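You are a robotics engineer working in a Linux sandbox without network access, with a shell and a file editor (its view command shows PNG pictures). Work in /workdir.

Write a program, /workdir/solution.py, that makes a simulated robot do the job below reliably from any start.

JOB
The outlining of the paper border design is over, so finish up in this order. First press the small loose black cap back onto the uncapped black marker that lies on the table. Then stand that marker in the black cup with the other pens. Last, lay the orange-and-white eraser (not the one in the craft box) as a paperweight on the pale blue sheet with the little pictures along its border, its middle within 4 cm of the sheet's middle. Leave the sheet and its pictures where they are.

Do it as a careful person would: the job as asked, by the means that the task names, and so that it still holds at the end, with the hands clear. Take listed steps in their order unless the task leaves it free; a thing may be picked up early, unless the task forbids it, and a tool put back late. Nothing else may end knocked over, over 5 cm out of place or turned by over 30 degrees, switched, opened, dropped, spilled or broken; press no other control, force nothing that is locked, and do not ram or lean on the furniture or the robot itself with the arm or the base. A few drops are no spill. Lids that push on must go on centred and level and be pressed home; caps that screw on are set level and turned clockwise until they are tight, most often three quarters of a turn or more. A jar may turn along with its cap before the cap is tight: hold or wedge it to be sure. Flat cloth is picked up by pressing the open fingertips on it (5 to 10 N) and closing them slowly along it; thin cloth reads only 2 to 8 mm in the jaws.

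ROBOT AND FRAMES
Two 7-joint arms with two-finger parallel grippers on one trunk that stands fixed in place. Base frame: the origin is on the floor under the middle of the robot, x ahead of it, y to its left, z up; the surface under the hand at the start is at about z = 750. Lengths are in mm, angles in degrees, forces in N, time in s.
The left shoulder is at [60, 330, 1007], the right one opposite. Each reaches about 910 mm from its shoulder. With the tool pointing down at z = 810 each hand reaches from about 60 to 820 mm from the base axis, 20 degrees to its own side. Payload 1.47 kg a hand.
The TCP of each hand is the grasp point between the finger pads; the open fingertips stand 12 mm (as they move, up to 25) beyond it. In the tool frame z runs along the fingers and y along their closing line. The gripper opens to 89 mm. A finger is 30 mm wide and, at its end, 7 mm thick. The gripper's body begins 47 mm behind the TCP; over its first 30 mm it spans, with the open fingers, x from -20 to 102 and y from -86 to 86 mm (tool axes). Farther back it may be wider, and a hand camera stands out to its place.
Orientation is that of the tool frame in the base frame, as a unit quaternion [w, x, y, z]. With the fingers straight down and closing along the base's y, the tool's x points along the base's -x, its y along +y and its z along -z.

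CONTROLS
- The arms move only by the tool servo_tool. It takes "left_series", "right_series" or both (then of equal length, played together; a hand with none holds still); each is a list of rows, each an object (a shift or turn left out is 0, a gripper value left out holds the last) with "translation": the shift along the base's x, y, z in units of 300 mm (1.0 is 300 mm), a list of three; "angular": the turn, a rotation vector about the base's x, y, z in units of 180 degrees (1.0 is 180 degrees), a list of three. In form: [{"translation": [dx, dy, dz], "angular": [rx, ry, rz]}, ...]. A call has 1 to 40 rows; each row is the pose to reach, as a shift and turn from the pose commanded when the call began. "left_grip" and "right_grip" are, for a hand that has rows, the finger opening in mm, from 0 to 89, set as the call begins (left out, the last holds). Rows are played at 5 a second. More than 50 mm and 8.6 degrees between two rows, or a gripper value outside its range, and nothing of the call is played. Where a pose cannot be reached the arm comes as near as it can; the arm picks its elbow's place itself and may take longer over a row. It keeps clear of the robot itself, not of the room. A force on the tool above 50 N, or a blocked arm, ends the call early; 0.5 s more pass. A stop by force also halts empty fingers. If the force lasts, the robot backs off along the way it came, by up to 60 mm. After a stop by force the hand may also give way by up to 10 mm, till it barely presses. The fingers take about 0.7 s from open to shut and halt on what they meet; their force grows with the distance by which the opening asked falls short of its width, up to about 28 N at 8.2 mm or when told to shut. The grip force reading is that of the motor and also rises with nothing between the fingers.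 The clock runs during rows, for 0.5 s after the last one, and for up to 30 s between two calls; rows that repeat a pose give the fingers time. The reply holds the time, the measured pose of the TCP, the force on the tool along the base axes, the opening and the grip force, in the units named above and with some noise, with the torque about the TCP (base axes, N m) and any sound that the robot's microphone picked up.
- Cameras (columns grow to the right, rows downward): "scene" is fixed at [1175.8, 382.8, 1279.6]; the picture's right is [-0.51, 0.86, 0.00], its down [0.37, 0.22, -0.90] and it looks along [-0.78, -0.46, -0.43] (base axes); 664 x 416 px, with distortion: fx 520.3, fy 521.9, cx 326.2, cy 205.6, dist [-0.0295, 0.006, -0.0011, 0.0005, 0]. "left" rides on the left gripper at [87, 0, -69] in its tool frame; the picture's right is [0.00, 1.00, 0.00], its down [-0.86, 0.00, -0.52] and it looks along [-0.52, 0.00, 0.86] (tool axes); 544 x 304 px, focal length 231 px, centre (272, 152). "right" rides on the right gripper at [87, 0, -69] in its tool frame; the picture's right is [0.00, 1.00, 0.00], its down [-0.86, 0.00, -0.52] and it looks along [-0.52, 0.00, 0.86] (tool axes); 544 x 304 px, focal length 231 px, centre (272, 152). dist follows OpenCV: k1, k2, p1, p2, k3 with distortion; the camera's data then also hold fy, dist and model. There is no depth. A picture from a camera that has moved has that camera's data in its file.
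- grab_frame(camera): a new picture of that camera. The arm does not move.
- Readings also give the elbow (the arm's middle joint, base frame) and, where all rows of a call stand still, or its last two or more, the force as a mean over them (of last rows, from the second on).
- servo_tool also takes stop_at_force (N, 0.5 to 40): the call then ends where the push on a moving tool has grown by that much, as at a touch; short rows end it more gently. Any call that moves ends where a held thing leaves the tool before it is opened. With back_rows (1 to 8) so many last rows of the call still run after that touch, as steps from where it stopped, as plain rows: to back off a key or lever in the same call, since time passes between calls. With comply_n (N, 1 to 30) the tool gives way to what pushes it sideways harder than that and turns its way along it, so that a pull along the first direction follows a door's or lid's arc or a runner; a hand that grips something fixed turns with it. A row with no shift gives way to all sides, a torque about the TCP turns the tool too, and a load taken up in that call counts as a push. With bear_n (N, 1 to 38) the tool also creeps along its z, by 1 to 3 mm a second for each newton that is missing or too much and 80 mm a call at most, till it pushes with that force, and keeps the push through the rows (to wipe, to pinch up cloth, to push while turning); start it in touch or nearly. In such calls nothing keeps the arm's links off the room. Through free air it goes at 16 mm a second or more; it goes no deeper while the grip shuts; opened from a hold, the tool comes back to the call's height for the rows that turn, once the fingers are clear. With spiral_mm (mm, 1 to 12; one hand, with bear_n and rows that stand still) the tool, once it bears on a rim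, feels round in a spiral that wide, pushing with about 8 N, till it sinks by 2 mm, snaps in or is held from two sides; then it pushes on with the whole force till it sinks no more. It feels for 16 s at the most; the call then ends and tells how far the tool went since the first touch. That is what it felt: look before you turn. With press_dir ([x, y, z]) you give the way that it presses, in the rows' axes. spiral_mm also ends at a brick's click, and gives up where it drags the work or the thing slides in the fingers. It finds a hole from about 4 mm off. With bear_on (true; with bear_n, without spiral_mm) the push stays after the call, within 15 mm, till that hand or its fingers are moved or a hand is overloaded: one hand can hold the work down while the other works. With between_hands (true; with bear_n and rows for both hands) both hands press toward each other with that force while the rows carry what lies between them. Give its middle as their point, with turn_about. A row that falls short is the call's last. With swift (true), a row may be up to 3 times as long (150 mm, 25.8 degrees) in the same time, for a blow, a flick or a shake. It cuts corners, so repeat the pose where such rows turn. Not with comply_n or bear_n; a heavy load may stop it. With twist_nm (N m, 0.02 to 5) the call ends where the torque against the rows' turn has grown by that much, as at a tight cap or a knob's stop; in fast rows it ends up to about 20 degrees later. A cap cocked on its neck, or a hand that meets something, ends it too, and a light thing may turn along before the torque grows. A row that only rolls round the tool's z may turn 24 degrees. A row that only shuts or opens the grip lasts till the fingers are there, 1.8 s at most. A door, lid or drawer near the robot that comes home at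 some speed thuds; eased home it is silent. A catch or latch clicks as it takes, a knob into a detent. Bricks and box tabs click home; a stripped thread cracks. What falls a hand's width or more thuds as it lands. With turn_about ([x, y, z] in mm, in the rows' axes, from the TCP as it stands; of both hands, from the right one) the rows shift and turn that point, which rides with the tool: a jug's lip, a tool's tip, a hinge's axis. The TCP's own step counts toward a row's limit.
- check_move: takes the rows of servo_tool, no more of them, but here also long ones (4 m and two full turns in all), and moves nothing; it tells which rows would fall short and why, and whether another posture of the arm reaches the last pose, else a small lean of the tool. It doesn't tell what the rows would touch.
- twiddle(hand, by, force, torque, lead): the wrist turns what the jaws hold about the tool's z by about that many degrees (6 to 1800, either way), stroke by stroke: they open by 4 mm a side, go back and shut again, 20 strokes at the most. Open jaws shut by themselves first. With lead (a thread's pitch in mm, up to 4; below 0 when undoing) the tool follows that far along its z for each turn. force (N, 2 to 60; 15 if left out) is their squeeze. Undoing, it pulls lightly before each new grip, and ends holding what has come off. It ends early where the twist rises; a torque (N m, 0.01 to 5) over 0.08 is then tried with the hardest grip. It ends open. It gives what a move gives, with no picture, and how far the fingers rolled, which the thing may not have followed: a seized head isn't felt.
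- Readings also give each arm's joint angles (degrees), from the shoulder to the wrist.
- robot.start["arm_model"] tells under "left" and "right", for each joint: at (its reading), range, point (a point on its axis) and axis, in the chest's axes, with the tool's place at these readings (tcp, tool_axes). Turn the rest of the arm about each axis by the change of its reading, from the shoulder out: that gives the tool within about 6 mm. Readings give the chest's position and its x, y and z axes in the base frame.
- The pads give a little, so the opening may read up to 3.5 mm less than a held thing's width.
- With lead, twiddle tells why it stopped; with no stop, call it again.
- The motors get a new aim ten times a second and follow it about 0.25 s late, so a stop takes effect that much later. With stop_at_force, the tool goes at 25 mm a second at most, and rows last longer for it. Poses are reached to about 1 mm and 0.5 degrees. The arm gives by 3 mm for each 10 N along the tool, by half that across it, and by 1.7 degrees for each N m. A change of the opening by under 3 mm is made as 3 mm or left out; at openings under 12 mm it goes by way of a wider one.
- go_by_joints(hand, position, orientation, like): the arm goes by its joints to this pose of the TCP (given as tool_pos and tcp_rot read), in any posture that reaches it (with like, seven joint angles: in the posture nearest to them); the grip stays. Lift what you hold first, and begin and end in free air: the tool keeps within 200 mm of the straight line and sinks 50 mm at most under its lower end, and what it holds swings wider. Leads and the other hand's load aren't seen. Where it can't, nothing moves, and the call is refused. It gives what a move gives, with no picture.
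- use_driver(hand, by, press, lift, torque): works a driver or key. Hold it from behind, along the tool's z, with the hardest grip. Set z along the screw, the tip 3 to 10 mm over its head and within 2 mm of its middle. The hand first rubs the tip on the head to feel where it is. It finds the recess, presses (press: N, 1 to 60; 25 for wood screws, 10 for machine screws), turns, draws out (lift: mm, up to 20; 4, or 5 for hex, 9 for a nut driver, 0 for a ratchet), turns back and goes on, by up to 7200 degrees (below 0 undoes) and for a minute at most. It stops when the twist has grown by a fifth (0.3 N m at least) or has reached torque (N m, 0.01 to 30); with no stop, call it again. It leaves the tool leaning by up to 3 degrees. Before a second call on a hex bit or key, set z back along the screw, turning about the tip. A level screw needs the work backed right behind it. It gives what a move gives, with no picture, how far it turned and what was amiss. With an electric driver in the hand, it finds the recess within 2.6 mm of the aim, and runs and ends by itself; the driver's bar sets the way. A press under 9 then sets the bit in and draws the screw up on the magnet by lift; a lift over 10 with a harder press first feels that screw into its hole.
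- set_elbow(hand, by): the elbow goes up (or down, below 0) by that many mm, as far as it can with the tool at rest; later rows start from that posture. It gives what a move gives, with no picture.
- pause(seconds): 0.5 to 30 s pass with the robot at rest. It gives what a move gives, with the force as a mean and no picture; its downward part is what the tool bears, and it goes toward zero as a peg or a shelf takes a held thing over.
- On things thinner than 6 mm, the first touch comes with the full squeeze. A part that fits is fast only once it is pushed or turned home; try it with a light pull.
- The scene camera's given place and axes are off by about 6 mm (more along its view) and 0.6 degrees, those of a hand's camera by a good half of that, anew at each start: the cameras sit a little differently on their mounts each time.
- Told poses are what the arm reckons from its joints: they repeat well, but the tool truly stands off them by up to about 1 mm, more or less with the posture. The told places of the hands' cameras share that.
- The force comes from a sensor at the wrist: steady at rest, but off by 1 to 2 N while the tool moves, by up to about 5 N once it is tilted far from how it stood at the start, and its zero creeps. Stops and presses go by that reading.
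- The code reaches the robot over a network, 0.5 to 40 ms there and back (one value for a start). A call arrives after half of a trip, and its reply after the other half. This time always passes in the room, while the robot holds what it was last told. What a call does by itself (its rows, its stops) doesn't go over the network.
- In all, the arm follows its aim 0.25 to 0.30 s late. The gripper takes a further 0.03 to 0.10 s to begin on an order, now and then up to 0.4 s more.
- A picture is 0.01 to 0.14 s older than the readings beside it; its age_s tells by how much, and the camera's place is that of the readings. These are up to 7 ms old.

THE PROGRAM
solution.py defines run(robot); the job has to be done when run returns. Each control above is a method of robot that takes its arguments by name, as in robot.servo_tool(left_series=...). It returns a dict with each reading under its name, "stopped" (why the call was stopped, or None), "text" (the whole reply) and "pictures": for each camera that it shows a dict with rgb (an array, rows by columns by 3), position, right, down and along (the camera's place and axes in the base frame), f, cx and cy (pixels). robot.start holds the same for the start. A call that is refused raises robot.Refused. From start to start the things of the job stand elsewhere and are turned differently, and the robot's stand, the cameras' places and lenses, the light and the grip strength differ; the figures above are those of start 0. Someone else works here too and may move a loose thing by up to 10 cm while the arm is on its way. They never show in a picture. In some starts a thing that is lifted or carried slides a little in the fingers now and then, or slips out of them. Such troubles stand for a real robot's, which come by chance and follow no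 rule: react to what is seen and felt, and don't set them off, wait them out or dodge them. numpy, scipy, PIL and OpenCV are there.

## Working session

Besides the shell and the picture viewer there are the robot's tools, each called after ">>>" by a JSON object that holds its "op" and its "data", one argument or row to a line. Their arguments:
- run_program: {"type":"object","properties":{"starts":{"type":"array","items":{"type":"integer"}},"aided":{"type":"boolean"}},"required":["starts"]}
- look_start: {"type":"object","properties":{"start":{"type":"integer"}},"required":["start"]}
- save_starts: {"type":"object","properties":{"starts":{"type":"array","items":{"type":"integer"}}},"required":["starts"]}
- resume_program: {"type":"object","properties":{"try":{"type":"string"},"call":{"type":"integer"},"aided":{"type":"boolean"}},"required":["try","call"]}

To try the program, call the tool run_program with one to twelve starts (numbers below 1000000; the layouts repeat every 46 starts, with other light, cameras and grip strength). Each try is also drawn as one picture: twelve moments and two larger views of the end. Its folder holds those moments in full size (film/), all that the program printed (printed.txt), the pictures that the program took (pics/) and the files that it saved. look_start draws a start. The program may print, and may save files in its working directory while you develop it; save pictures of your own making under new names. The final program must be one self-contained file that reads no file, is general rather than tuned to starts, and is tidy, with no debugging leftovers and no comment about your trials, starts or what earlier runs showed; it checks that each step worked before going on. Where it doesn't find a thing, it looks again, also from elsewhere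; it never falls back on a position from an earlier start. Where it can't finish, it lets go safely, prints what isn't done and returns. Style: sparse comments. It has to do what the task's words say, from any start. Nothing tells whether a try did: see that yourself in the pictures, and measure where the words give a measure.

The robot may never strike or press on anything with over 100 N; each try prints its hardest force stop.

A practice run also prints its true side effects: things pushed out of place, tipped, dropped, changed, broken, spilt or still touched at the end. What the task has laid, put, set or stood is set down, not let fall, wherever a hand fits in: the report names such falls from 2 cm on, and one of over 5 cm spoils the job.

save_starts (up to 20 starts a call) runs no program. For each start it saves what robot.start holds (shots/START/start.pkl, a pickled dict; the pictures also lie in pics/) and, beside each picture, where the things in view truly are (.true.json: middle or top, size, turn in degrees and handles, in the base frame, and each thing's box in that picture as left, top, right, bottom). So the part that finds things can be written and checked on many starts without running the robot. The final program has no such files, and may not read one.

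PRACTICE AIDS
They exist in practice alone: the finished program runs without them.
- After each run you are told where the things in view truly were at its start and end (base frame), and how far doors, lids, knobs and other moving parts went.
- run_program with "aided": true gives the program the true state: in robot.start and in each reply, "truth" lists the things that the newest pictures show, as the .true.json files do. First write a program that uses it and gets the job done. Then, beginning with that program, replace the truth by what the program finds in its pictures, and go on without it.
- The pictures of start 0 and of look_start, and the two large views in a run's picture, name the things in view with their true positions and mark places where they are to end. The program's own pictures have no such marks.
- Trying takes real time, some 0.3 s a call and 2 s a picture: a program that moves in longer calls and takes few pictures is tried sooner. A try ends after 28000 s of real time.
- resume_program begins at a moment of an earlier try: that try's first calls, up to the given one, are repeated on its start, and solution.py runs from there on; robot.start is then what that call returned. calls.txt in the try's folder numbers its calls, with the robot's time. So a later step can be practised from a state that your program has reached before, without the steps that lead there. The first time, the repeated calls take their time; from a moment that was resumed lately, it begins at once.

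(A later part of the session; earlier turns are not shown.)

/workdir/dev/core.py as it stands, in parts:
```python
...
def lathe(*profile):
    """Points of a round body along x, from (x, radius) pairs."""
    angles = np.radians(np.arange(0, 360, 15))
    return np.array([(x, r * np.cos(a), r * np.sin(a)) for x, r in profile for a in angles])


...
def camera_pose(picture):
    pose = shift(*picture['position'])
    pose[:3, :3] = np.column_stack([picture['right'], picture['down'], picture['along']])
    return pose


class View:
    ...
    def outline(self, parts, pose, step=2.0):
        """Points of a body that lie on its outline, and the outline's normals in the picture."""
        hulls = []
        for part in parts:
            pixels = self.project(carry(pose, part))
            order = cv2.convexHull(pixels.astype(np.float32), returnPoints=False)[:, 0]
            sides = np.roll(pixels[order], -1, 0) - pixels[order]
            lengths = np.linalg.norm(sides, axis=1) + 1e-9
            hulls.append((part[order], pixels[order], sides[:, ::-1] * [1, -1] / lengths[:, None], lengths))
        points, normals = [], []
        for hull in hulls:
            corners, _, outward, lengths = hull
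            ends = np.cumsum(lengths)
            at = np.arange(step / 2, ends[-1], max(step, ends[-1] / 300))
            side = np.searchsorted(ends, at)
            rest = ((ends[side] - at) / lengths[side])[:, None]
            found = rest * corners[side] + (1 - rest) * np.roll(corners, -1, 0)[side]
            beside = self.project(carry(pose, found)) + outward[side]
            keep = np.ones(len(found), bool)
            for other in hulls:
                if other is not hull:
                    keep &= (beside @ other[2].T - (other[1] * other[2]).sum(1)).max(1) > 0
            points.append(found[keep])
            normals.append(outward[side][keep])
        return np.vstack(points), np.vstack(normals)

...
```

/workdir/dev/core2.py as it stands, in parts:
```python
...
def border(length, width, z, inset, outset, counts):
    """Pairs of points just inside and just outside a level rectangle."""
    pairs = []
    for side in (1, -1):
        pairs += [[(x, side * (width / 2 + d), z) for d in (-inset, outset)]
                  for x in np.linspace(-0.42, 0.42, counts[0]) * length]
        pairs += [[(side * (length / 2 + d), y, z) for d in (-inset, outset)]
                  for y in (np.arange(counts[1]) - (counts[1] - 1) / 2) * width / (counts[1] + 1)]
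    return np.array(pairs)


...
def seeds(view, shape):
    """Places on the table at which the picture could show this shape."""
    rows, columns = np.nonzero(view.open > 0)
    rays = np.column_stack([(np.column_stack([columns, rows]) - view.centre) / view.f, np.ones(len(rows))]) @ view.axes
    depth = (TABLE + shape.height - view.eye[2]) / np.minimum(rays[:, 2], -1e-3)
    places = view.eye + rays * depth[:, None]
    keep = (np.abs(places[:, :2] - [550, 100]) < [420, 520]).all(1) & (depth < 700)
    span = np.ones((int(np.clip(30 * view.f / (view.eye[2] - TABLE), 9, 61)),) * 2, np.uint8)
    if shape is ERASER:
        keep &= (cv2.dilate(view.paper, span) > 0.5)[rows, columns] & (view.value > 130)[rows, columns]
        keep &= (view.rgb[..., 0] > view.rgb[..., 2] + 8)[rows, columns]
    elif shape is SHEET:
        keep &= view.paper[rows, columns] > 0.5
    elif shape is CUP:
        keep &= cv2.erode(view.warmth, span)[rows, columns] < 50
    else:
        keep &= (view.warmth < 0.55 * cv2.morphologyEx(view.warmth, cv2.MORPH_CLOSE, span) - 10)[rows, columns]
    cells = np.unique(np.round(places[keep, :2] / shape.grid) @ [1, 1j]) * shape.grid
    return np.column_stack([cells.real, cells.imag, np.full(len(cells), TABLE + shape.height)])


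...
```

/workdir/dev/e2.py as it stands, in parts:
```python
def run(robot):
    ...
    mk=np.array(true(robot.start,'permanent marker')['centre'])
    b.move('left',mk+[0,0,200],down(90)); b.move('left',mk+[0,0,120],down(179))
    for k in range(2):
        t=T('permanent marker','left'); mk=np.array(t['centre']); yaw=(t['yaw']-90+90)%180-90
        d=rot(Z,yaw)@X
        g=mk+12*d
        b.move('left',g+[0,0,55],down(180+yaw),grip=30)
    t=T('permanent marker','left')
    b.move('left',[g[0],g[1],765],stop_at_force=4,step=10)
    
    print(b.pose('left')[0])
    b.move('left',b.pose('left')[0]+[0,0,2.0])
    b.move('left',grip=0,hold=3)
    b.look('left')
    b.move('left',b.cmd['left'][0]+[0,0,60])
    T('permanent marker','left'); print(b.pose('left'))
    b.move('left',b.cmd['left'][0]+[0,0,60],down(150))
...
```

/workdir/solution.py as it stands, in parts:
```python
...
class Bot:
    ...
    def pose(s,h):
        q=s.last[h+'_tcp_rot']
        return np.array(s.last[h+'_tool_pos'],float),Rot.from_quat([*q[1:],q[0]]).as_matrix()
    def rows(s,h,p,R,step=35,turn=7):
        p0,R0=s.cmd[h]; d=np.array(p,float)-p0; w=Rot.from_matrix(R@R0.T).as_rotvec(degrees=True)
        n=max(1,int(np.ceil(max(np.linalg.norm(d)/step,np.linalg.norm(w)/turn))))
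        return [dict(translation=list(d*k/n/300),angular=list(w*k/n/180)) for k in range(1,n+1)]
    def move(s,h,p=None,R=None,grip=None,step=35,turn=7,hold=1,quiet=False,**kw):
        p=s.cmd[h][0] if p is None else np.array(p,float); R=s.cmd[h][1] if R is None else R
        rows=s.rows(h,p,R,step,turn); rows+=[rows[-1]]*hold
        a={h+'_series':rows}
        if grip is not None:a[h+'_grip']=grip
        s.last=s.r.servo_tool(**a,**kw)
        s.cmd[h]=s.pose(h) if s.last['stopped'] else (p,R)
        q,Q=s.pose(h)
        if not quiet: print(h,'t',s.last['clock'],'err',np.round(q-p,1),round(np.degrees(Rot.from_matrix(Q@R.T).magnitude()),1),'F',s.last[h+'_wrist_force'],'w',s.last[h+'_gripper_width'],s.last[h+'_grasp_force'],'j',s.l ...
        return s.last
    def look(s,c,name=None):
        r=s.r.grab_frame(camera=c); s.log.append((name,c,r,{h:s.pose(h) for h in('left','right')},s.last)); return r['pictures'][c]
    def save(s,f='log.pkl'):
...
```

```bash
cd /workdir/dev && cat > main.py <<'E'
"""Caps the marker, stands it in the pen cup and lays the eraser on the border sheet.

Poses are 4 x 4 matrices in the base frame; mm, degrees, newtons.
"""
from dataclasses import dataclass
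from itertools import product
from typing import Callable, NamedTuple

import cv2
import numpy as np
from numpy.linalg import inv, norm
from scipy.spatial.transform import Rotation

X, Y, Z = np.eye(3)
TABLE = 750.0
SHOULDERS = {'left': np.array([60.0, 330.0, 1007.0]), 'right': np.array([60.0, -330.0, 1007.0])}
WRIST_REACH = 638
STIFFNESS = 1.1  # N per mm when the two hands push against each other


class Setback(Exception):
    """A step went wrong; it can be tried again from what is then seen."""


class Stuck(Exception):
    """The job cannot be carried on."""


# ---------------------------------------------------------------- geometry

def shift(x=0.0, y=0.0, z=0.0):
    pose = np.eye(4)
    pose[:3, 3] = x, y, z
    return pose


def spin(vector):
    pose = np.eye(4)
    pose[:3, :3] = Rotation.from_rotvec(vector, degrees=True).as_matrix()
    return pose


def carry(pose, points):
    return np.asarray(points, float) @ pose[:3, :3].T + pose[:3, 3]


def turn_of(pose):
    return Rotation.from_matrix(pose[:3, :3]).as_rotvec(degrees=True)


def bearing(vector):
    return np.degrees(np.arctan2(vector[1], vector[0]))


def wrap(angle):
    return (angle + 180) % 360 - 180


def apart(a, b):
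    return norm(a[:3, 3] - b[:3, 3]), norm(turn_of(a @ inv(b)))


def close(a, b, distance, angle):
    return bool(np.all(np.less(apart(a, b), (distance, angle))))


def ramp(value, low, high):
    return np.clip((value - low) / (high - low), 0, 1)


def tool(heading, tilt=0.0):
    """Fingers down, the camera's side facing the heading; a positive tilt raises the camera."""
    return spin(heading * Z) @ spin(-tilt * Y) @ np.diag([1.0, -1.0, -1.0, 1.0])


def lean_and_heading(pose):
    axis = np.cross(-Z, pose[:3, 2])
    lean = axis / (norm(axis) + 1e-12) * np.degrees(np.arctan2(norm(axis), -pose[2, 2]))
    return lean, bearing((spin(-lean) @ pose)[:3, 0])


def squared(grip):
    """The pose of a round thing between flat jaws: centred, its own y along theirs."""
    return shift(grip[0, 3], 0, grip[2, 3]) @ spin(bearing([grip[0, 0], -grip[2, 0]]) * Y)


def box(xs, ys, zs):
    return np.array(list(product(xs, ys, zs)), float)


def lathe(*profile):
    """Points of a round body along x, from (x, radius) pairs."""
    angles = np.radians(np.arange(0, 360, 15))
    return np.array([(x, r * np.cos(a), r * np.sin(a)) for x, r in profile for a in angles])


# ---------------------------------------------------------------- the gripper

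def finger_end(opening):
    return np.sqrt(55 ** 2 - (opening / 2 - 9) ** 2) - 30


def plate(half, ys, end, radius=3.3):
    corner = [(half - radius + radius * np.cos(a), end - radius + radius * np.sin(a))
              for a in np.radians([0, 30, 60, 90])]
    return np.array([(side * x, y, z) for x, z in corner + [(half, end - 37)] for side in (1, -1) for y in ys])


def fingers(opening):
    end, parts = finger_end(opening), []
    for side in (1, -1):
        y = side * (opening / 2 + np.array([0.4, 2.4, 7.3, 12.5]))
        parts += [plate(14.7, y[:2], end - 0.7), plate(15.4, y[1:3], end + 0.6),
                  box((-10, 10), y[2:], (end - 36, end - 13))]
    return parts


def linkage(opening):
    end, half = finger_end(opening), opening / 2
    return [np.vstack([box((-15, 15), (side * (half + 2), side * (half + 22)), [end - 33]),
                       box((-18, 18), (side * 8, side * max(56, half + 42)), [-50])]) for side in (1, -1)]


def gripper_balls(opening):
    """Balls (x, y, z, radius) that enclose the hand; the first four are its fingertips."""
    half, end = opening / 2, finger_end(opening)
    paired = [(8, half + 4, end - 7, 8), (-8, half + 4, end - 7, 8), (0, half + 6, end - 28, 15),
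              (0, half + 22, -30, 20), (0, 28, -70, 28), (0, 20, -108, 36)]
    single = [(0, 0, -145, 48), (0, 0, -195, 46), (0, 0, -247, 50), (-40, 0, -99, 26),
              (87, 0, -74, 22), (58, 0, -105, 20)]
    return np.array([(x, side * y, z, r) for x, y, z, r in paired for side in (1, -1)] + single)


def pad_middle(tilt, height, opening):
    """The middle of the pads at this height above their lowest corner, in the tool frame."""
    sin, cos = np.sin(np.radians(tilt)), np.cos(np.radians(tilt))
    x = -np.sign(sin) * max(0.0, 15 - height / (2 * abs(sin) + 1e-9))
    return np.array([x, 0, finger_end(opening) + (15 * abs(sin) - height + x * sin) / cos])


# ---------------------------------------------------------------- the things

def border(length, width, z, inset, outset, counts):
    """Pairs of points just inside and just outside a level rectangle."""
    pairs = []
    for side in (1, -1):
        pairs += [[(x, side * (width / 2 + d), z) for d in (-inset, outset)]
                  for x in np.linspace(-0.42, 0.42, counts[0]) * length]
        pairs += [[(side * (length / 2 + d), y, z) for d in (-inset, outset)]
                  for y in (np.arange(counts[1]) - (counts[1] - 1) / 2) * width / (counts[1] + 1)]
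    return np.array(pairs)


def rings(inset, outset, *profile):
    return np.array([[((r + d) * np.cos(a), (r + d) * np.sin(a), z) for d in (-inset, outset)]
                     for z, r in profile for a in np.radians(np.arange(0, 360, 30))])


def black_contrast(inside, outside):
    return (ramp(1 - inside / np.maximum(outside, 1), 0.2, 0.5) * ramp(outside, 60, 95)).mean(-1)


def eraser_contrast(inside, outside):
    step = inside - outside
    return ramp(np.abs(step[..., 3:]), 5, 40).mean(-1) * ramp(step[..., :3].min(-1), 0, 30)


def paper_contrast(inside, outside):
    return ramp(inside - outside, 0, 1).mean(-1) * inside.mean(-1)


@dataclass(eq=False)
class Shape:
    name: str
    parts: list  # convex bodies in the shape's own frame
    height: float  # of its middle when it rests on the table
    width: float
    probes: np.ndarray
    yaws: range
    image: str = 'warmth'
    contrast: Callable = black_contrast
    upright: bool = False
    grid: float = 3
    least_match: float = 0.6
    least_side: float = 0.0

    def resting(self, x, y, yaw):
        return shift(x, y, TABLE + self.height) @ spin(yaw * Z) @ spin(-90 * Y * self.upright)

    def balls(self):
        ends = np.vstack(self.parts)[:, 0]
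        radius = min(self.width / 2, 12)
        return np.array([(x, 0, 0, radius) for x in np.linspace(ends.min() + radius, ends.max() - radius, 6)])


TIP, MOUTH, SEAT, DOME = 66.7, -17.0, 56.5, 73.0
BARREL = lathe((-67, 4), (-65, 5.2), (40, 5.3))
CAP_BODY = lathe((MOUTH, 5.6), (0, 5.6), (13, 5.1), (16.5, 2.5))
BARE = Shape('marker', [BARREL, lathe((40, 4), (48, 4), (57, 2.8), (62, 1)), lathe((62, 1), (TIP, 0.3))],
             5.5, 11, border(128, 11, 0, 4, 5, (9, 1)), range(0, 180, 4))
CAPPED = Shape('marker', [BARREL, CAP_BODY + SEAT * X], 5.8, 11, border(138, 11, 0, 4, 5, (9, 1)), range(0, 180, 4))
STANDING_CAP = Shape('cap', [CAP_BODY], 17, 12.5, rings(4, 4, (-14, 5.6), (12, 5.6)), range(1),
                     upright=True, grid=2, least_side=0.35)
LYING_CAP = Shape('cap', [CAP_BODY], 6.2, 12.5, border(33, 11, 0, 4, 5, (3, 1)), range(0, 180, 15),
                  grid=2, least_side=0.35)
CUP = Shape('cup', [lathe((-45, 30), (45, 42))], 45, 84, rings(6, 8, (-43, 30), (0, 36), (44, 42)), range(1),
            upright=True, grid=6, least_match=0.42)
ERASER = Shape('eraser', [box((-30.5, 30.5), (-10.5, 10.5), [6])], 6, 22,
               np.vstack([[[(x, y, 6), (12 - x / 2, y, 6)] for x, y in ((17, 6), (24, 0), (17, -6))],
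                          border(61, 21, 6, 3.5, 3.5, (4, 1))]),
               range(0, 360, 10), 'pallor', eraser_contrast, least_match=0.45)
SHEET = Shape('sheet', [box((-108, 108), (-139.5, 139.5), [0])], 0, 216, border(216, 279, 0, 14, 12, (7, 7)),
              range(0, 180, 5), 'paper', paper_contrast, grid=8, least_match=0.5)
SHAPES = {'marker': (BARE, CAPPED), 'cap': (STANDING_CAP, LYING_CAP), 'cup': (CUP,), 'eraser': (ERASER,),
          'sheet': (SHEET,)}
CUP_WITH_PENS = lathe((-45, 32), (45, 45), (130, 56))
CUP_FLOOR = TABLE + 4
PEN_TOPS = TABLE + 177


class Thing(NamedTuple):
    shape: Shape
    pose: np.ndarray

    @property
    def place(self):
        return self.pose[:3, 3]


# ---------------------------------------------------------------- seeing

class View:
    """One picture, with the place of its camera and a mask of what is open to it."""

    def __init__(self, picture, camera):
        self.rgb = picture['rgb'].astype(np.float32)
        red, green, blue = cv2.split(self.rgb)
        self.warmth = red - 0.5 * blue
        self.pallor = green + blue
        self.value = self.rgb.max(2)
        self.paper = ramp(blue / (red + 1), 0.76, 0.9) * ramp(self.value, 120, 160)
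        self.wood = ((red > 125) & (red > blue + 45) & (red > green + 5)).astype(np.float32)
        self.open = np.ones_like(red)
        self.axes, self.eye = camera[:3, :3].T, camera[:3, 3]
        self.f, self.centre = picture['f'], np.array([picture['cx'], picture['cy']]) - 0.5

    def project(self, points):
        local = (points - self.eye) @ self.axes.T
        return self.f * local[..., :2] / np.maximum(local[..., 2:], 5) + self.centre

    @staticmethod
    def sample(image, pixels):
        flat = pixels.reshape(-1, 2).astype(np.float32)
        found = cv2.remap(image, np.resize(flat, (len(flat) // 1000 + 1, 1000, 2)), None, cv2.INTER_LINEAR)
        return found.reshape(-1, *image.shape[2:])[:len(flat)].reshape(pixels.shape[:-1] + image.shape[2:])

    def at(self, image, points):
        return self.sample(image, self.project(points))

    def without(self, parts, pose, grow=2):
        """The mask of what is open, less these bodies."""
        mask = np.zeros(self.open.shape, np.uint8)
        for part in parts:
            cv2.fillConvexPoly(mask, cv2.convexHull(self.project(carry(pose, part)).round().astype(np.int32)), 1)
        return self.open * (cv2.dilate(mask, np.ones((2 * grow + 1,) * 2, np.uint8)) == 0)

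    def outline(self, parts, pose):
        """Points of a body that lie on its outline, and the outline's normals in the picture."""
        hulls = []
        for part in parts:
            pixels = self.project(carry(pose, part))
            order = cv2.convexHull(pixels.astype(np.float32), returnPoints=False)[:, 0]
            sides = np.roll(pixels[order], -1, 0) - pixels[order]
            lengths = norm(sides, axis=1) + 1e-9
            outward = sides[:, ::-1] * [1, -1] / lengths[:, None]
            hulls.append((part[order], lengths, outward, (pixels[order] * outward).sum(1)))
        points, normals = [], []
        for hull in hulls:
            corners, lengths, outward, _ = hull
            ends = np.cumsum(lengths)
            at = np.arange(0.75, ends[-1], max(1.5, ends[-1] / 300))
            side = np.searchsorted(ends, at)
            rest = ((ends[side] - at) / lengths[side])[:, None]
            found = rest * corners[side] + (1 - rest) * np.roll(corners, -1, 0)[side]
            beside = self.project(carry(pose, found)) + outward[side]
            keep = np.ones(len(found), bool)
            for other in hulls:
                if other is not hull:
                    keep &= (beside @ other[2].T - other[3]).max(1) > 0
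            points.append(found[keep])
            normals.append(outward[side][keep])
        return np.vstack(points), np.vstack(normals)

    def edges(self, pixels, normals, reach, black):
        """Distance along each normal to the best edge, and how clear that edge is."""
        steps = np.arange(-reach - 1.5, reach + 1.6, 0.5)
        line = self.sample(self.warmth if black else self.rgb, pixels[:, None] + normals[:, None] * steps[:, None])
        rise = line[:, 4:] - line[:, :-4]
        if not black:
            rise = norm(rise, axis=2)
        best = 1 + np.argmax(rise[:, 1:-1] * (1 - 0.3 * np.abs(steps[3:-3]) / reach), axis=1)
        before, peak, after = (rise[np.arange(len(rise)), best + k] for k in (-1, 0, 1))
        between = np.clip((before - after) / np.minimum(2 * (before - 2 * peak + after), -1e-3), -1, 1)
        return steps[best + 2] + 0.5 * between, ramp(peak, 15, 30) if black else ramp(peak, 10, 20)


class Fit(NamedTuple):
    pose: np.ndarray
    seen: float = 0.0  # share of the outline that is in view
    match: float = 0.0  # share of that which lies on an edge
    weakest: float = 0.0  # the same for the worst of its four sides


def fit(views, parts, start, freedom, black=True, reaches=(7, 5, 3, 2, 2), pivot=0.0):
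    """Moves a body, as freely as `freedom` says for its own six axes, until its outline lies on edges."""
    def pose_at(x):
        x = x * freedom
        return start @ shift(*(x[:3] + pivot * X)) @ spin(x[3:]) @ shift(-pivot)

    x = np.zeros(6)
    for reach in reaches:
        pose, nudged = pose_at(x), [pose_at(x + step) for step in 0.01 * np.eye(6)]
        found, total = [], 0
        for view in views:
            points, normals = view.outline(parts, pose)
            pixels = view.project(carry(pose, points))
            shown = view.sample(view.open, pixels + normals) > 0.9
            slopes = [100 * ((view.project(carry(other, points)) - pixels) * normals).sum(1) for other in nudged]
            found.append(np.column_stack([*slopes, *view.edges(pixels, normals, reach, black), normals])[shown])
            total += len(points)
        found = np.vstack(found)
        if len(found) < 8:
            return Fit(start)
        slope, gap, clear, facing = found[:, :6], found[:, 6], found[:, 7], found[:, 8:] @ [1, 1j]
        miss = 0 * gap
        for _ in range(4):
            weight = clear / (1 + (3 * miss / reach) ** 2) ** 2
            step = np.linalg.solve(slope.T @ (weight[:, None] * slope) + np.eye(6), slope.T @ (weight * gap) - x)
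            miss = gap - slope @ step
        x = x + step
    match = clear * np.exp(-(miss / 1.1) ** 2)
    side = np.round((np.angle(facing) - np.angle(np.sum(facing ** 2)) / 2) / (np.pi / 2)) % 4
    weakest = min(match[side == k].sum() / max(np.sum(side == k), 1) for k in range(4))
    return Fit(pose_at(x), len(found) / total, match.mean(), weakest)


def fit_resting(view, thing):
    freedom = [0, 8, 8, 0, 0, 0] if thing.shape.upright else [8, 8, 0, 0, 0, 8]
    return fit([view], thing.shape.parts, thing.pose, np.array(freedom), thing.shape.image == 'warmth')


def fit_held(views, thing, pivot, least=0.6):
    """Fits a round thing that may have slid or turned between the jaws; None if it cannot be made out."""
    freedom = np.array([5, 0.6, 3, 0, 5, 0.7])
    best = fit(views, thing.shape.parts, thing.pose, freedom, pivot=pivot)
    if best.match < least + 0.15:
        for x, z, angle in product((-12, -6, 0, 6, 12), (-5, 0, 5), (-24, -12, 0, 12, 24)):
            start = thing.pose @ shift(x + pivot, 0, z) @ spin(angle * Y) @ shift(-pivot)
            other = fit(views, thing.shape.parts, start, freedom, reaches=(10, 6, 3, 2), pivot=pivot)
            if other.match > best.match + 0.1 and other.seen > 0.6 * best.seen:
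                best = other
    return best.pose if best.match >= least else None


def likely_places(view, shape):
    """Places on the table at which the picture could show this shape."""
    span = np.ones((int(np.clip(30 * view.f / (view.eye[2] - TABLE), 9, 61)),) * 2, np.uint8)
    if shape is ERASER:
        likely = (cv2.dilate(view.paper, span) > 0.5) & (view.value > 130) & (view.rgb[..., 0] > view.rgb[..., 2] + 8)
    elif shape is SHEET:
        likely = cv2.dilate(view.paper, span, iterations=3) > 0.5
    elif shape is CUP:
        likely = cv2.erode(view.warmth, span) < 50
    else:
        likely = view.warmth < 0.6 * cv2.morphologyEx(view.warmth, cv2.MORPH_CLOSE, span) - 10
    rows, columns = np.nonzero(likely & ((view.open > 0) | (shape is SHEET)))
    rays = np.column_stack([(np.column_stack([columns, rows]) - view.centre) / view.f, np.ones(len(rows))]) @ view.axes
    depth = (TABLE + shape.height - view.eye[2]) / np.minimum(rays[:, 2], -1e-3)
    places = (view.eye + rays * depth[:, None])[:, :2]
    keep = (np.abs(places - [550, 100]) < [400, 500]).all(1) & (depth < 700)
    cells = np.unique(np.round(places[keep] / shape.grid) @ [1, 1j]) * shape.grid
    return np.column_stack([cells.real, cells.imag, np.full(len(cells), TABLE + shape.height)])


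def contrast(view, shape, places, yaw):
    pixels = view.project(places[:, None, None] + carry(spin(yaw * Z), shape.probes))
    values = view.sample(getattr(view, shape.image), pixels)
    hidden = view.sample(view.open, pixels).min(-1) < 0.5
    return shape.contrast(values[..., 0], np.where(hidden, values[..., 0], values[..., 1]))


def eraser_colours(view, pose):
    """Whether there is a white end, a warmer sleeve, and plain table or paper round about."""
    end = carry(pose, box((15, 20, 26), (-6, 0, 6), [6]))
    sleeve = carry(pose, box((-24, -15, -6, 4), (-7, 7), [6]))
    around = carry(pose, border(61, 21, -6, 0, 16, (5, 2))[:, 1])
    around = view.at(view.rgb, around[view.at(view.open, around) > 0.5])
    red, green, blue = np.median(view.at(view.rgb, sleeve), axis=0)
    plain = len(around) > 6 and np.median(norm(around - np.median(around, axis=0), axis=1)) < 45
    return plain and view.at(view.paper, end).mean() > 0.7 and red > max(blue + 12, green - 3, 130)


def detect(view, shapes):
    """The things of these shapes that the picture shows, best first."""
    found = []
    for shape in shapes:
        places = likely_places(view, shape)
        if not len(places):
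            continue
        scores = np.array([contrast(view, shape, places, yaw) for yaw in shape.yaws])
        best, yaws = scores.max(0), np.array(shape.yaws)[scores.argmax(0)]
        for _ in range(8):
            i = best.argmax()
            if best[i] < 0.12:
                break
            best[norm(places - places[i], axis=1) < 4 * shape.grid] = 0
            for flip in (0, 180) if shape.image == 'warmth' and not shape.upright else (0,):
                result = fit_resting(view, Thing(shape, shape.resting(*places[i, :2], yaws[i] + flip)))
                if (result.seen > 0.6 and result.match > shape.least_match and result.weakest >= shape.least_side
                        and (shape is not ERASER or eraser_colours(view, result.pose))):
                    found.append((result.match * result.seen ** 0.5, Thing(shape, result.pose)))
    return [thing for _, thing in sorted(found, key=lambda item: -item[0])]


def free_spot(view, cup):
    """Where there is room in the cup, seen from straight above: a little away from the pens near its middle."""
    offsets = box(np.arange(-30, 31), np.arange(-30, 31), [0])
    light = ramp(view.at(view.value, cup.place + 85 * Z + offsets), 70, 130).reshape(61, 61).astype(np.float32)
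    tops = cv2.morphologyEx(light, cv2.MORPH_OPEN, cv2.getStructuringElement(cv2.MORPH_ELLIPSE, (11, 11))).ravel()
    crowd = (tops * (norm(offsets, axis=1) < 28)) @ offsets
    return cup.place - 6 * crowd / max(norm(crowd), 1000)


# ---------------------------------------------------------------- the robot

class Link:
    """The robot, with its latest readings and what it has heard."""

    def __init__(self, robot):
        self.robot, self.readings, self.sounds = robot, robot.start, ''
        self.hands = [Hand(self, side) for side in ('left', 'right')]

    def servo(self, **order):
        try:
            self.readings = self.robot.servo_tool(**order)
        except self.robot.Refused as refusal:
            raise Setback(f'a move was refused: {refusal}')
        self.sounds += str(self.readings.get('heard') or '')
        for hand in self.hands:
            if hand.load and hand.opening < 6:
                name, hand.load = hand.load.shape.name, None
                raise Setback(f'the {name} slipped out of the fingers')
        return self.readings['stopped']


class Hand:
    def __init__(self, link, side):
        self.link, self.side, self.shoulder = link, side, SHOULDERS[side]
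        self.load = None  # what it holds, posed in the tool frame
        picture = link.readings['pictures'][side]
        camera = shift(*picture['position'])
        camera[:3, :3] = np.column_stack([picture['right'], picture['down'], picture['along']])
        self.mount, self.mount_match = inv(self.pose) @ camera, 0.0

    @property
    def pose(self):
        w, x, y, z = self.link.readings[self.side + '_tcp_rot']
        pose = shift(*self.link.readings[self.side + '_tool_pos'])
        pose[:3, :3] = Rotation.from_quat([x, y, z, w]).as_matrix()
        return pose

    @property
    def opening(self):
        return self.link.readings[self.side + '_gripper_width']

    @property
    def force(self):
        readings = self.link.readings
        return np.array(readings.get(self.side + '_mean force', readings[self.side + '_wrist_force']))

    @property
    def held(self):
        return Thing(self.load.shape, self.pose @ self.load.pose)

    def calibrate(self, picture):
        """Corrects the camera's place from where it sees the hand's own open fingers."""
        if self.load or self.opening < 60:
            return
        view = View(picture, self.mount)
        view.open = view.without(linkage(self.opening), np.eye(4))
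        result = fit([view], fingers(self.opening), np.eye(4), np.array([5, 5, 5, 0, 0, 0]), reaches=(12, 8, 5, 3, 2))
        if result.match > max(self.mount_match, 0.3):
            self.mount, self.mount_match = inv(result.pose) @ self.mount, result.match

    def azimuth(self, place):
        return bearing(place[:2] - self.shoulder[:2])

    def twist(self, pose):
        """How far the wrist is turned from the middle of its range."""
        return wrap(lean_and_heading(pose)[1] - self.azimuth(pose[:3, 3]))

    def wrist(self, pose):
        flange = pose[:3, 3] - 247 * pose[:3, 2]
        outward = flange - self.shoulder
        outward -= (outward @ pose[:3, 2]) * pose[:3, 2]
        return flange - 76 * outward / norm(outward)

    def balls(self, pose, opening, load=None):
        hand = gripper_balls(opening)
        groups = [np.column_stack([carry(pose, hand[:, :3]), hand[:, 3]])]
        wrist = self.wrist(pose)
        groups.append([(*(wrist + share * (self.shoulder + 100 * Z - wrist)), 48) for share in (0, 0.12, 0.24)])
        if load:
            thing = load.shape.balls()
            groups.append(np.column_stack([carry(pose @ load.pose, thing[:, :3]), thing[:, 3]]))
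        return np.vstack(groups)

    def path(self, waypoints, step=36.0, turn=6.5):
        """Poses from here through the waypoints, the wrist turning by way of the middle of its range."""
        poses, start = [], self.pose
        joint = self.link.readings[self.side + '_joint angles'][6] * (1 if self.side == 'left' else -1)
        twist = joint + wrap(self.twist(start) - joint)
        for goal in waypoints:
            (lean, heading), (new_lean, new_heading) = lean_and_heading(start), lean_and_heading(goal)
            wanted = self.twist(goal) - twist + self.azimuth(goal[:3, 3]) - self.azimuth(start[:3, 3])
            swing = wrap(new_heading - heading)
            if abs(swing) > 20:
                swing = wanted + wrap(swing - wanted)
            count = max(apart(start, goal)[0] / step, (abs(swing) + norm(new_lean - lean)) / turn)
            for t in np.linspace(0, 1, int(count) + 2)[1:]:
                t = (t + t * t * (3 - 2 * t)) / 2
                place = start[:3, 3] + t * (goal[:3, 3] - start[:3, 3])
                poses.append(shift(*place) @ spin(lean + t * (new_lean - lean)) @ tool(heading + t * swing))
            start, twist = goal, self.twist(goal)
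        return poses

    def rows(self, origin, poses):
        return [{'translation': ((pose[:3, 3] - origin[:3, 3]) / 300).tolist(),
                 'angular': (turn_of(pose @ inv(origin)) / 180).tolist()} for pose in poses]

    def reaches(self, poses):
        some = poses[::-(len(poses) // 30 + 2)][::-1]
        try:
            reply = self.link.robot.check_move(**{self.side + '_series': self.rows(self.pose, some)})
        except self.link.robot.Refused:
            return False
        return 'every row is in reach' in reply['text']

    def follow(self, poses, grip=None, **options):
        """Plays the poses; tells whether the move was stopped."""
        origin = self.pose
        if grip is not None:
            options[self.side + '_grip'] = float(grip)
        for i in range(0, len(poses), 40):
            chunk = poses[i:i + 40]
            if self.link.servo(**{self.side + '_series': self.rows(origin, chunk)}, **options):
                return True
            origin = chunk[-1]
        return False

    def go(self, *waypoints, grip=None):
        poses = self.path(waypoints, *((26, 5) if self.load else ()))
        if self.follow(poses + poses[-1:], grip) or not close(self.pose, poses[-1], 6, 4):
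            raise Setback('the arm did not get where it was sent')

    def feel(self, goal, force=4.0, step=5.0):
        """Moves until a touch; tells whether there was one."""
        return self.follow(self.path([goal], step, 2), stop_at_force=force)

    def nudge(self, offset):
        self.follow([shift(*offset) @ self.pose] * 3)

    def set_jaws(self, opening):
        if opening > 0:
            self.load = None
        self.follow([self.pose] * 4, opening)


class Grasp(NamedTuple):
    cost: float
    pose: np.ndarray
    width: float
    ready: bool  # whether the thing is then held as the next step needs it

    @property
    def opening(self):
        return min(self.width + 22, 89)

    @property
    def hover(self):
        return shift(z=10) @ self.pose @ shift(z=-55)


def grasps(hand, thing):
    """Ways to take a thing from the table."""
    shape, yaw = thing.shape, bearing(thing.pose[:3, 0])
    if shape is STANDING_CAP:
        for turn, tilt in product(range(-150, 151, 30), (0, 12, 25, -12, -25)):
            pose = shift(*thing.place + 5 * Z) @ tool(hand.azimuth(thing.place) + turn, tilt) @ shift(z=-14.6)
            yield Grasp(abs(tilt) / 12, pose, shape.width, True)
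        return
    if shape is LYING_CAP:
        options = [(180, 55, 0, True)] + list(product((0, 180), (0, 20, -20), [0], [False]))
    elif shape is ERASER:
        options = list(product((0, 180), (0, 10, 20, 25, 30, 35, -20), (0, -10), [True]))
        options += product((90, -90), (0, 10, 20, 25, 30, 35), [0], [True])
    else:
        options = list(product([0], (0, 12, 24), (12, 4), [True]))
        options += product((0, 180), (0, 25, -20), (0, 25, -25, 50, -50), [False])
    for turn, tilt, along, ready in options:
        width = 62 if abs(turn) == 90 else shape.width
        height = shape.height - (2.5 if shape is ERASER else 0.8)
        pose = (shift(*thing.place) @ tool(yaw + turn) @ shift(along) @ spin(tilt * Y)
                @ shift(*-pad_middle(tilt, height, width)))
        yield Grasp(abs(tilt) / 15 + (width > 30) + abs(along - 12 * (shape.name == 'marker')) / 20, pose, width, ready)


# ---------------------------------------------------------------- the job

class Job:
    CELLS = box(np.arange(150, 950, 5), np.arange(-400, 600, 5), [TABLE])

    def __init__(self, robot):
        self.link = Link(robot)
        self.left, self.right = self.link.hands
        self.known = {}  # where things on the table were last seen
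        self.bare_table = np.zeros(len(self.CELLS), bool)
        self.failed_grasps = []
        self.snapped = False
        self.todo = ['cap the marker', 'stand the marker in the cup', 'lay the eraser on the sheet']

    def other(self, hand):
        return self.left if hand is self.right else self.right

    # ---- looking

    def view_of(self, hand, picture):
        hand.calibrate(picture)
        view = View(picture, hand.pose @ hand.mount)
        for each in self.link.hands:
            if each is hand or apart(each.pose, hand.pose)[0] < 200:
                view.open = view.without(fingers(each.opening) + linkage(each.opening), each.pose)
        self.bare_table |= view.at(view.wood * view.open, self.CELLS) > 0.9
        return view

    def look(self, hand):
        return self.view_of(hand, self.link.robot.grab_frame(camera=hand.side)['pictures'][hand.side])

    def spot(self, view, name):
        """What the view shows of one of the job's things, the likeliest first."""
        whole = view.open
        if name != 'cup' and 'cup' in self.known:
            self.recheck_cup(view)
            view.open = view.without([CUP_WITH_PENS], self.known['cup'].pose, 0)
        for hand in self.link.hands:
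            if hand.load:
                view.open = view.without(hand.held.shape.parts, hand.held.pose, 5)
        found = detect(view, SHAPES[name])
        view.open = whole
        return found

    def recheck_cup(self, view):
        result = fit_resting(view, self.known['cup'])
        if result.seen > 0.8 and result.match < 0.3:
            self.known['cup'] = (detect(view, [CUP]) or [self.known['cup']])[0]

    def survey(self):
        views = [self.view_of(hand, self.link.readings['pictures'][hand.side]) for hand in self.link.hands]
        for name in SHAPES:
            for view in views if name == 'marker' else views[::-1]:
                found = self.spot(view, name)
                if found:
                    self.known[name] = found[0]
                    break

    def look_at(self, hand, target, distance, turn=0):
        """A picture of a place on the table, from the handiest side or from one `turn` round."""
        options = []
        for aside, tilt, extra in product((0, 35, -35, 70, -70), (10, 22, 34, 46), (0, 60, 130)):
            pose = tool(hand.azimuth(target) + turn + aside, tilt)
            pose = shift(*target - carry(pose @ hand.mount, (distance + extra) * Z)) @ pose
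            cost = self.strain(hand, [pose], 89, hand.load) + abs(aside) / 50 + tilt / 30 + extra / 60
            options.append((cost + 4 * self.hidden(carry(pose, hand.mount[:3, 3]), target), pose))
        self.make_way(hand, target)
        for cost, pose in sorted(options, key=lambda option: option[0])[:6]:
            if cost < np.inf and self.travel(hand, pose, None if hand.load else 89):
                return self.look(hand)
        return None

    def locate(self, hand, name):
        """Finds a thing and sees it from close by."""
        distance = {'cup': 330, 'sheet': 330}.get(name, 240)
        checked = []

        def confirm(lead):
            if any(norm(lead.place - place) < 25 for place in checked):
                return None
            checked.append(lead.place)
            for turn in (0, 70):
                view = self.look_at(hand, lead.place, distance, turn)
                found = self.spot(view, name) if view else []
                if found:
                    return found[0]
            return None

        def leads():
            if name in self.known:
                yield self.known[name]
            spots = [np.array([x, y, TABLE]) for x, y in product((340, 560, 760), (-130, 130, 380))]
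            middle = self.known[name].place if name in self.known else np.array([500, 0, TABLE])
            for turn, spot in product((0, -75, 75), sorted(spots, key=lambda spot: norm(spot - middle))):
                looker = hand if norm(spot - hand.shoulder) < 800 else self.other(hand)
                view = self.look_at(looker, spot, 380, turn)
                yield from self.spot(view, name)[:3] if view else []

        for lead in leads():
            thing = confirm(lead)
            if thing:
                self.known[name] = thing
                return thing
        raise Stuck(f'the {name} is nowhere to be seen')

    # ---- keeping clear

    def posts(self, spare=None):
        """Upright obstacles as (x, y, radius, top)."""
        posts = [(550, 100, 600, PEN_TOPS)]
        if 'cup' in self.known:
            x, y, _ = self.known['cup'].place
            posts = [(x, y, 38, TABLE + 45), (x, y, 46, TABLE + 120), (x, y, 56, PEN_TOPS)]
        loads = [hand.load.shape.name for hand in self.link.hands if hand.load]
        for name in {'marker', 'cap', 'eraser'} & set(self.known) - {spare, *loads}:
            thing = self.known[name]
            posts += [(*carry(thing.pose, ball[:3])[:2], ball[3] - 3, TABLE + 2 * thing.shape.height - 3)
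                      for ball in thing.shape.balls()]
        return np.array(posts, float)

    @staticmethod
    def distance_to(posts, balls):
        beside = np.maximum(norm(balls[:, None, :2] - posts[:, :2], axis=2) - posts[:, 2], 0)
        above = np.maximum(balls[:, None, 2] - posts[:, 3], 0)
        return (np.hypot(beside, above) - balls[:, 3:]).min()

    def hidden(self, eye, target):
        """Whether the cup or its pens stand in a line of sight."""
        if 'cup' not in self.known or norm(target - self.known['cup'].place) < 30:
            return False
        line = np.linspace([*eye, 0], [*target, 0], 20)
        return self.distance_to(self.posts()[:3], line) < 15

    def clearance(self, hand, pose, opening, load, posts):
        balls = hand.balls(pose, opening, load)
        return min(self.distance_to(posts, balls), (balls[6:21, 2] - balls[6:21, 3]).min() - TABLE - 8)

    def strain(self, hand, poses, opening, load=None, spare=None):
        """How awkward these poses are for the arm; infinite if they are out of reach or too tight."""
        reach = max(norm(hand.wrist(pose) - hand.shoulder) for pose in poses)
        twist = abs(hand.twist(poses[0]))
        if reach > WRIST_REACH or twist > 162:
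            return np.inf
        posts = self.posts(spare)
        gap = min(self.clearance(hand, pose, opening, load, posts) for pose in poses)
        return np.inf if gap < 3 else max(0, reach - 600) / 25 + max(0, 25 - gap) / 6 + (twist / 100) ** 2

    def route(self, hand, goal, opening, then=()):
        """The lowest way to the goal that keeps clear of things, or None."""
        start, other, posts = hand.pose, self.other(hand), self.posts()
        others = other.balls(other.pose, other.opening, other.load)

        def room(pose):
            balls = hand.balls(pose, opening, hand.load)
            between = norm(balls[:, None, :3] - others[:, :3], axis=2) - balls[:, 3:] - others[:, 3]
            return min(self.distance_to(posts, balls), between.min(), (balls[:, 2] - balls[:, 3]).min() - TABLE - 10)

        least = min(25, room(start) - 3, room(goal) - 3)
        low, high = sorted((start[2, 3], goal[2, 3]))
        levels = [high] + [high + lift for lift in (40, 80, 130, 190, 260)]
        over = [[shift(z=z - pose[2, 3]) @ pose for pose in (start, goal)] for z in levels]
        inward = [[a, shift(*0.3 * (hand.shoulder - b[:3, 3]) * [1, 1, 0]) @ b, b] for a, b in over]
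        checks = 0
        for via in [[]] + over + inward:
            waypoints = [pose for pose in via if not any(close(pose, end, 1, 1) for end in (start, goal))] + [goal]
            poses = hand.path(waypoints, 18, 5)
            if all(norm(hand.wrist(pose) - hand.shoulder) < WRIST_REACH + 5 and room(pose) >= least for pose in poses):
                if hand.reaches(hand.path(waypoints + list(then))):
                    return waypoints
                checks += 1
                if checks == 4:
                    break
        return None

    def travel(self, hand, goal, opening=None, then=()):
        """Goes to the goal if there is a clear way, and `then` could be reached from there."""
        waypoints = self.route(hand, goal, max(opening or 0, hand.opening), then)
        if waypoints:
            hand.go(*waypoints, grip=opening)
        return bool(waypoints)

    def park(self, hand):
        x, y = (390, 400) if hand is self.left else (340, -170 if hand.load else -300)
        for z in (870, 1030, 1100) if hand.load else (1030, 1100):
            pose = shift(x, y, z) @ tool(hand.azimuth(np.array([x, y])))
            if self.strain(hand, [pose], hand.opening, hand.load) < 2 and self.travel(hand, pose):
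                return

    def make_way(self, hand, place):
        other = self.other(hand)
        beyond = (other.pose[1, 3] - place[1]) * (1 if other is self.left else -1)
        if beyond < 220 and abs(other.pose[1, 3]) < (380 if other is self.left else 160):
            self.park(other)

    def table_room(self, places):
        """Distance from each place to the nearest part of the table that is not bare."""
        room = 5 * cv2.distanceTransform(self.bare_table.reshape(160, 200).astype(np.uint8), cv2.DIST_L2, 5)
        return View.sample(room, (np.asarray(places)[..., 1::-1] - [-400, 150]) / 5)

    # ---- picking up and putting down

    def choose_grasps(self, hand, thing, extra_cost):
        options = []
        for grasp in grasps(hand, thing):
            poses = [grasp.pose, grasp.hover, shift(z=50) @ grasp.pose, shift(z=60) @ grasp.hover]
            cost = grasp.cost + self.strain(hand, poses, grasp.opening, spare=thing.shape.name)
            cost += 3 * sum(close(grasp.pose, failed, 6, 8) for failed in self.failed_grasps)
            if cost < np.inf:
                options.append(grasp._replace(cost=cost + extra_cost(grasp)))
        return sorted((grasp for grasp in options if grasp.cost < np.inf), key=lambda grasp: grasp.cost)

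    def pick(self, hand, name, extra_cost):
        """Takes a thing from where it was last seen; tells whether there was a way to."""
        thing = self.known[name]
        for _ in range(5):
            self.make_way(hand, thing.place)
            options = self.choose_grasps(hand, thing, extra_cost)[:8]
            grasp = next((g for g in options if self.travel(hand, g.hover, g.opening, [g.pose])), None)
            if grasp is None:
                return False
            found = self.spot(self.look(hand), name)
            if not found:
                raise Setback(f'the {name} is not where it was')
            before, thing = thing, found[0]
            self.known[name] = thing
            if thing.shape is before.shape and close(thing.pose, before.pose, 8, 8):
                self.take(hand, thing, grasp._replace(pose=thing.pose @ inv(before.pose) @ grasp.pose))
                return True
        raise Setback(f'the {name} does not stay in one place')

    def take(self, hand, thing, grasp):
        name = thing.shape.name
        hand.go(grasp.hover)
        blocked = hand.feel(shift(z=8) @ grasp.pose)
        if not blocked:
            touched = hand.feel(shift(z=0 if thing.shape.upright else -7) @ grasp.pose, 3, 1.5)
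            blocked = touched and hand.pose[2, 3] > grasp.pose[2, 3] + 2.5
            if touched and not blocked:
                hand.nudge((2.5 if thing.shape is ERASER else 0.8) * Z)
        if not blocked:
            seen = fit_resting(self.look(hand), thing)
            if seen.match > 0.35 and close(seen.pose, thing.pose, 5, 8):
                hand.set_jaws(0)
                if abs(hand.opening - grasp.width) < 3.5:
                    hand.load = Thing(thing.shape, inv(hand.pose) @ thing.pose)
                    hand.go(shift(z=50) @ hand.pose)
                    return
                hand.set_jaws(grasp.opening)
        self.failed_grasps.append(grasp.pose)
        hand.go(shift(z=10) @ hand.pose, grasp.hover)
        raise Setback(f'the fingers did not get round the {name}')

    def placements(self, hand, load, goals):
        """The (cost, hand pose) pairs that would set the load down at the goals, best first."""
        options = []
        for cost, goal in goals:
            pose = goal @ inv(load.pose)
            poses = [pose, shift(z=45) @ pose, shift(z=15) @ pose @ shift(z=-50)]
            options.append((cost + self.strain(hand, poses, load.shape.width + 22, spare=load.shape.name), pose))
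        return sorted((option for option in options if option[0] < np.inf), key=lambda option: option[0])

    def put_down(self, hand, goals):
        load = hand.load
        for _, pose in self.placements(hand, load, goals)[:8]:
            self.make_way(hand, pose[:3, 3])
            if not self.travel(hand, shift(z=45) @ pose, then=[pose]):
                continue
            if hand.feel(shift(z=10) @ pose, 3) and hand.pose[2, 3] > pose[2, 3] + 20:
                hand.go(shift(z=45) @ pose)
                continue
            hand.feel(shift(z=-8) @ pose, 2.5, 1.5)
            self.known[load.shape.name] = Thing(load.shape, pose @ load.pose)
            hand.set_jaws(min(hand.opening + 18, 89))
            hand.go(shift(z=15) @ hand.pose, shift(z=15) @ hand.pose @ shift(z=-50))
            return
        raise Setback(f'there is no way to set the {load.shape.name} down')

    def free_places(self, user, shape):
        """Open places on the table where a thing lies handy for the hand that is to use it."""
        spots = box((330, 380, 430, 480), range(-120, 321, 40), [TABLE])
        posts, handy = self.posts(shape.name), np.array([400, 200 if user is self.left else -20, TABLE])
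        room = np.minimum(self.table_room(spots), [self.distance_to(posts, np.append(s, 0)[None]) - 40 for s in spots])
        costs = np.maximum(130 - room, 0) / 20 + norm(spots - handy, axis=1) / 150
        ahead = 180 * (shape is LYING_CAP)
        return [(costs[i] + (turn / 70) ** 2, shape.resting(*spots[i, :2], user.azimuth(spots[i]) + ahead + turn))
                for i in np.argsort(costs)[:4] for turn in range(-120, 121, 30) if room[i] > 25]

    def fetch(self, hand, name, goals=None):
        """Takes a thing as the next step needs it, first moving it to a better place if need be."""
        def cost_of_placing(mover, grasp, places):
            thing = self.known[name]
            options = self.placements(mover, Thing(thing.shape, inv(grasp.pose) @ thing.pose), places)
            return options[0][0] if options else np.inf

        def cost_of_use(grasp):
            return np.inf if not grasp.ready else cost_of_placing(hand, grasp, goals) if goals else 0

        if self.pick(hand, name, cost_of_use):
            return
        places = self.free_places(hand, self.known[name].shape)
        for mover in (hand, self.other(hand)):
            def cost_of_moving(grasp):
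                return cost_of_placing(mover, grasp, places)

            if self.choose_grasps(mover, self.known[name], cost_of_moving):
                self.let_go(mover)
                if self.pick(mover, name, cost_of_moving):
                    self.put_down(mover, self.free_places(hand, mover.load.shape))
                    raise Setback(f'the {name} had to be moved to a better place first')
        raise Setback(f'there is no way to take the {name}')

    def let_go(self, hand):
        """Sets down on the table whatever the hand holds."""
        if hand.load:
            self.put_down(hand, self.free_places(hand, hand.load.shape))

    # ---- capping

    HANGING = shift(-8, 0, finger_end(12)) @ spin(65 * Y) @ shift(15 - DOME)  # the marker, held by its cap

    @staticmethod
    def facing(marker, x):
        """The right hand's pose on the marker's axis, pointing at it, with its fingertips at x."""
        return marker @ shift(x) @ spin(90 * X) @ spin(-90 * Y) @ shift(z=-finger_end(0))

    def cap_ahead(self, marker, gap):
        """The right hand's pose that brings the cap's mouth this far before the marker's tip."""
        return marker @ shift(TIP + gap - MOUTH) @ spin(90 * X) @ inv(self.right.load.pose)

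    def meeting_places(self):
        """Poses for the marker, tip up and to the right, at which both hands have room and a plain background."""
        left, right, options = self.left, self.right, []
        for x, y, z, heading in product((320, 360, 400), range(-40, 241, 40), (890, 950, 1010), (-120, -100)):
            marker = shift(x, y, z) @ tool(heading, 45) @ shift(-TIP)
            holding, watching = marker @ inv(left.load.pose), self.facing(marker, TIP + 35)
            regrasp = marker @ spin(90 * X) @ inv(self.HANGING)
            poses = [watching, self.facing(marker, 40), regrasp, shift(z=60) @ regrasp]
            if right.load:
                poses += [self.cap_ahead(marker, gap) for gap in (-30, 30)]
            cost = self.strain(left, [holding], 35, left.load) + self.strain(right, poses, 35)
            if cost == np.inf:
                continue
            for hand, pose, stations in ((left, holding, (45, 80)), (right, watching, (-60, 60))):
                eye = carry(pose, hand.mount[:3, 3])
                for point in carry(marker, box(stations, [0], [0])):
                    behind = eye + (point - eye) * (TABLE - eye[2]) / min(point[2] - eye[2], -1)
                    cost += 2 * ramp(self.table_room(behind), 45, 10) + 2 * self.hidden(point, behind)
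            options.append((cost + norm([x - 360, y - 60, 2 * (z - 890)]) / 150, marker))
        return [marker for _, marker in sorted(options, key=lambda option: option[0])]

    def meet(self):
        left, right = self.left, self.right
        for hand in self.link.hands:
            if hand.load:
                hand.load = Thing(hand.load.shape, squared(hand.load.pose))
        for marker in self.meeting_places()[:6]:
            self.make_way(right, marker[:3, 3])
            watching = self.facing(marker, TIP + 35)
            if (self.travel(right, watching @ shift(z=-50), None if right.load else 34)
                    and self.travel(left, marker @ inv(left.load.pose))):
                return
        raise Setback('the hands find no place to meet')

    def measure_marker(self):
        """Both cameras find out how the left hand holds the marker, and whether it is capped."""
        left, right = self.left, self.right
        right.go(self.facing(left.held.pose, TIP + 35))
        views = [self.look(left), self.look(right)]
        if right.load:
            for view in views:
                view.open = view.without([CAP_BODY], right.held.pose, 6)
        pose = fit_held(views, left.held, inv(left.load.pose)[0, 3])
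        if pose is None:
            right.go(right.pose @ shift(z=-50))
            self.let_go(left)
            raise Setback('the marker cannot be made out in the hand')
        left.load = Thing(left.load.shape, inv(left.pose) @ pose)
        return pose

    def line_up(self, marker):
        """Brings the cap's mouth right before the tip, as the left camera sees them."""
        left, right = self.left, self.right
        right.go(self.cap_ahead(marker, 25))
        for gap in (12, 6, 6, 6):
            right.go(self.cap_ahead(marker, gap))
            view = self.look(left)
            again = fit([view], BARE.parts, marker, np.array([3, 0.3, 0.3, 0, 0.3, 0.3]))
            if again.match < 0.45 or not close(again.pose, marker, 2.5, 2):
                raise Setback('the marker has slid in the fingers')
            cap = fit_held([view], right.held, 8)
            if cap is None:
                right.go(right.pose @ shift(z=-50))
                self.let_go(right)
                raise Setback('the cap cannot be made out in the hand')
            right.load = Thing(right.load.shape, squared(inv(right.pose) @ cap))
            if close(right.pose, self.cap_ahead(marker, 6), 1.0, 2.5):
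                return

    def push(self, direction, limit, stroke):
        """The right hand presses on in small steps, easing any side load, until the cap snaps home."""
        left, right = self.left, self.right
        right.nudge(0 * direction)
        rest, start = right.force, right.pose[:3, 3] - left.pose[:3, 3]
        self.link.sounds = ''
        for _ in range(45):
            load = right.force - rest
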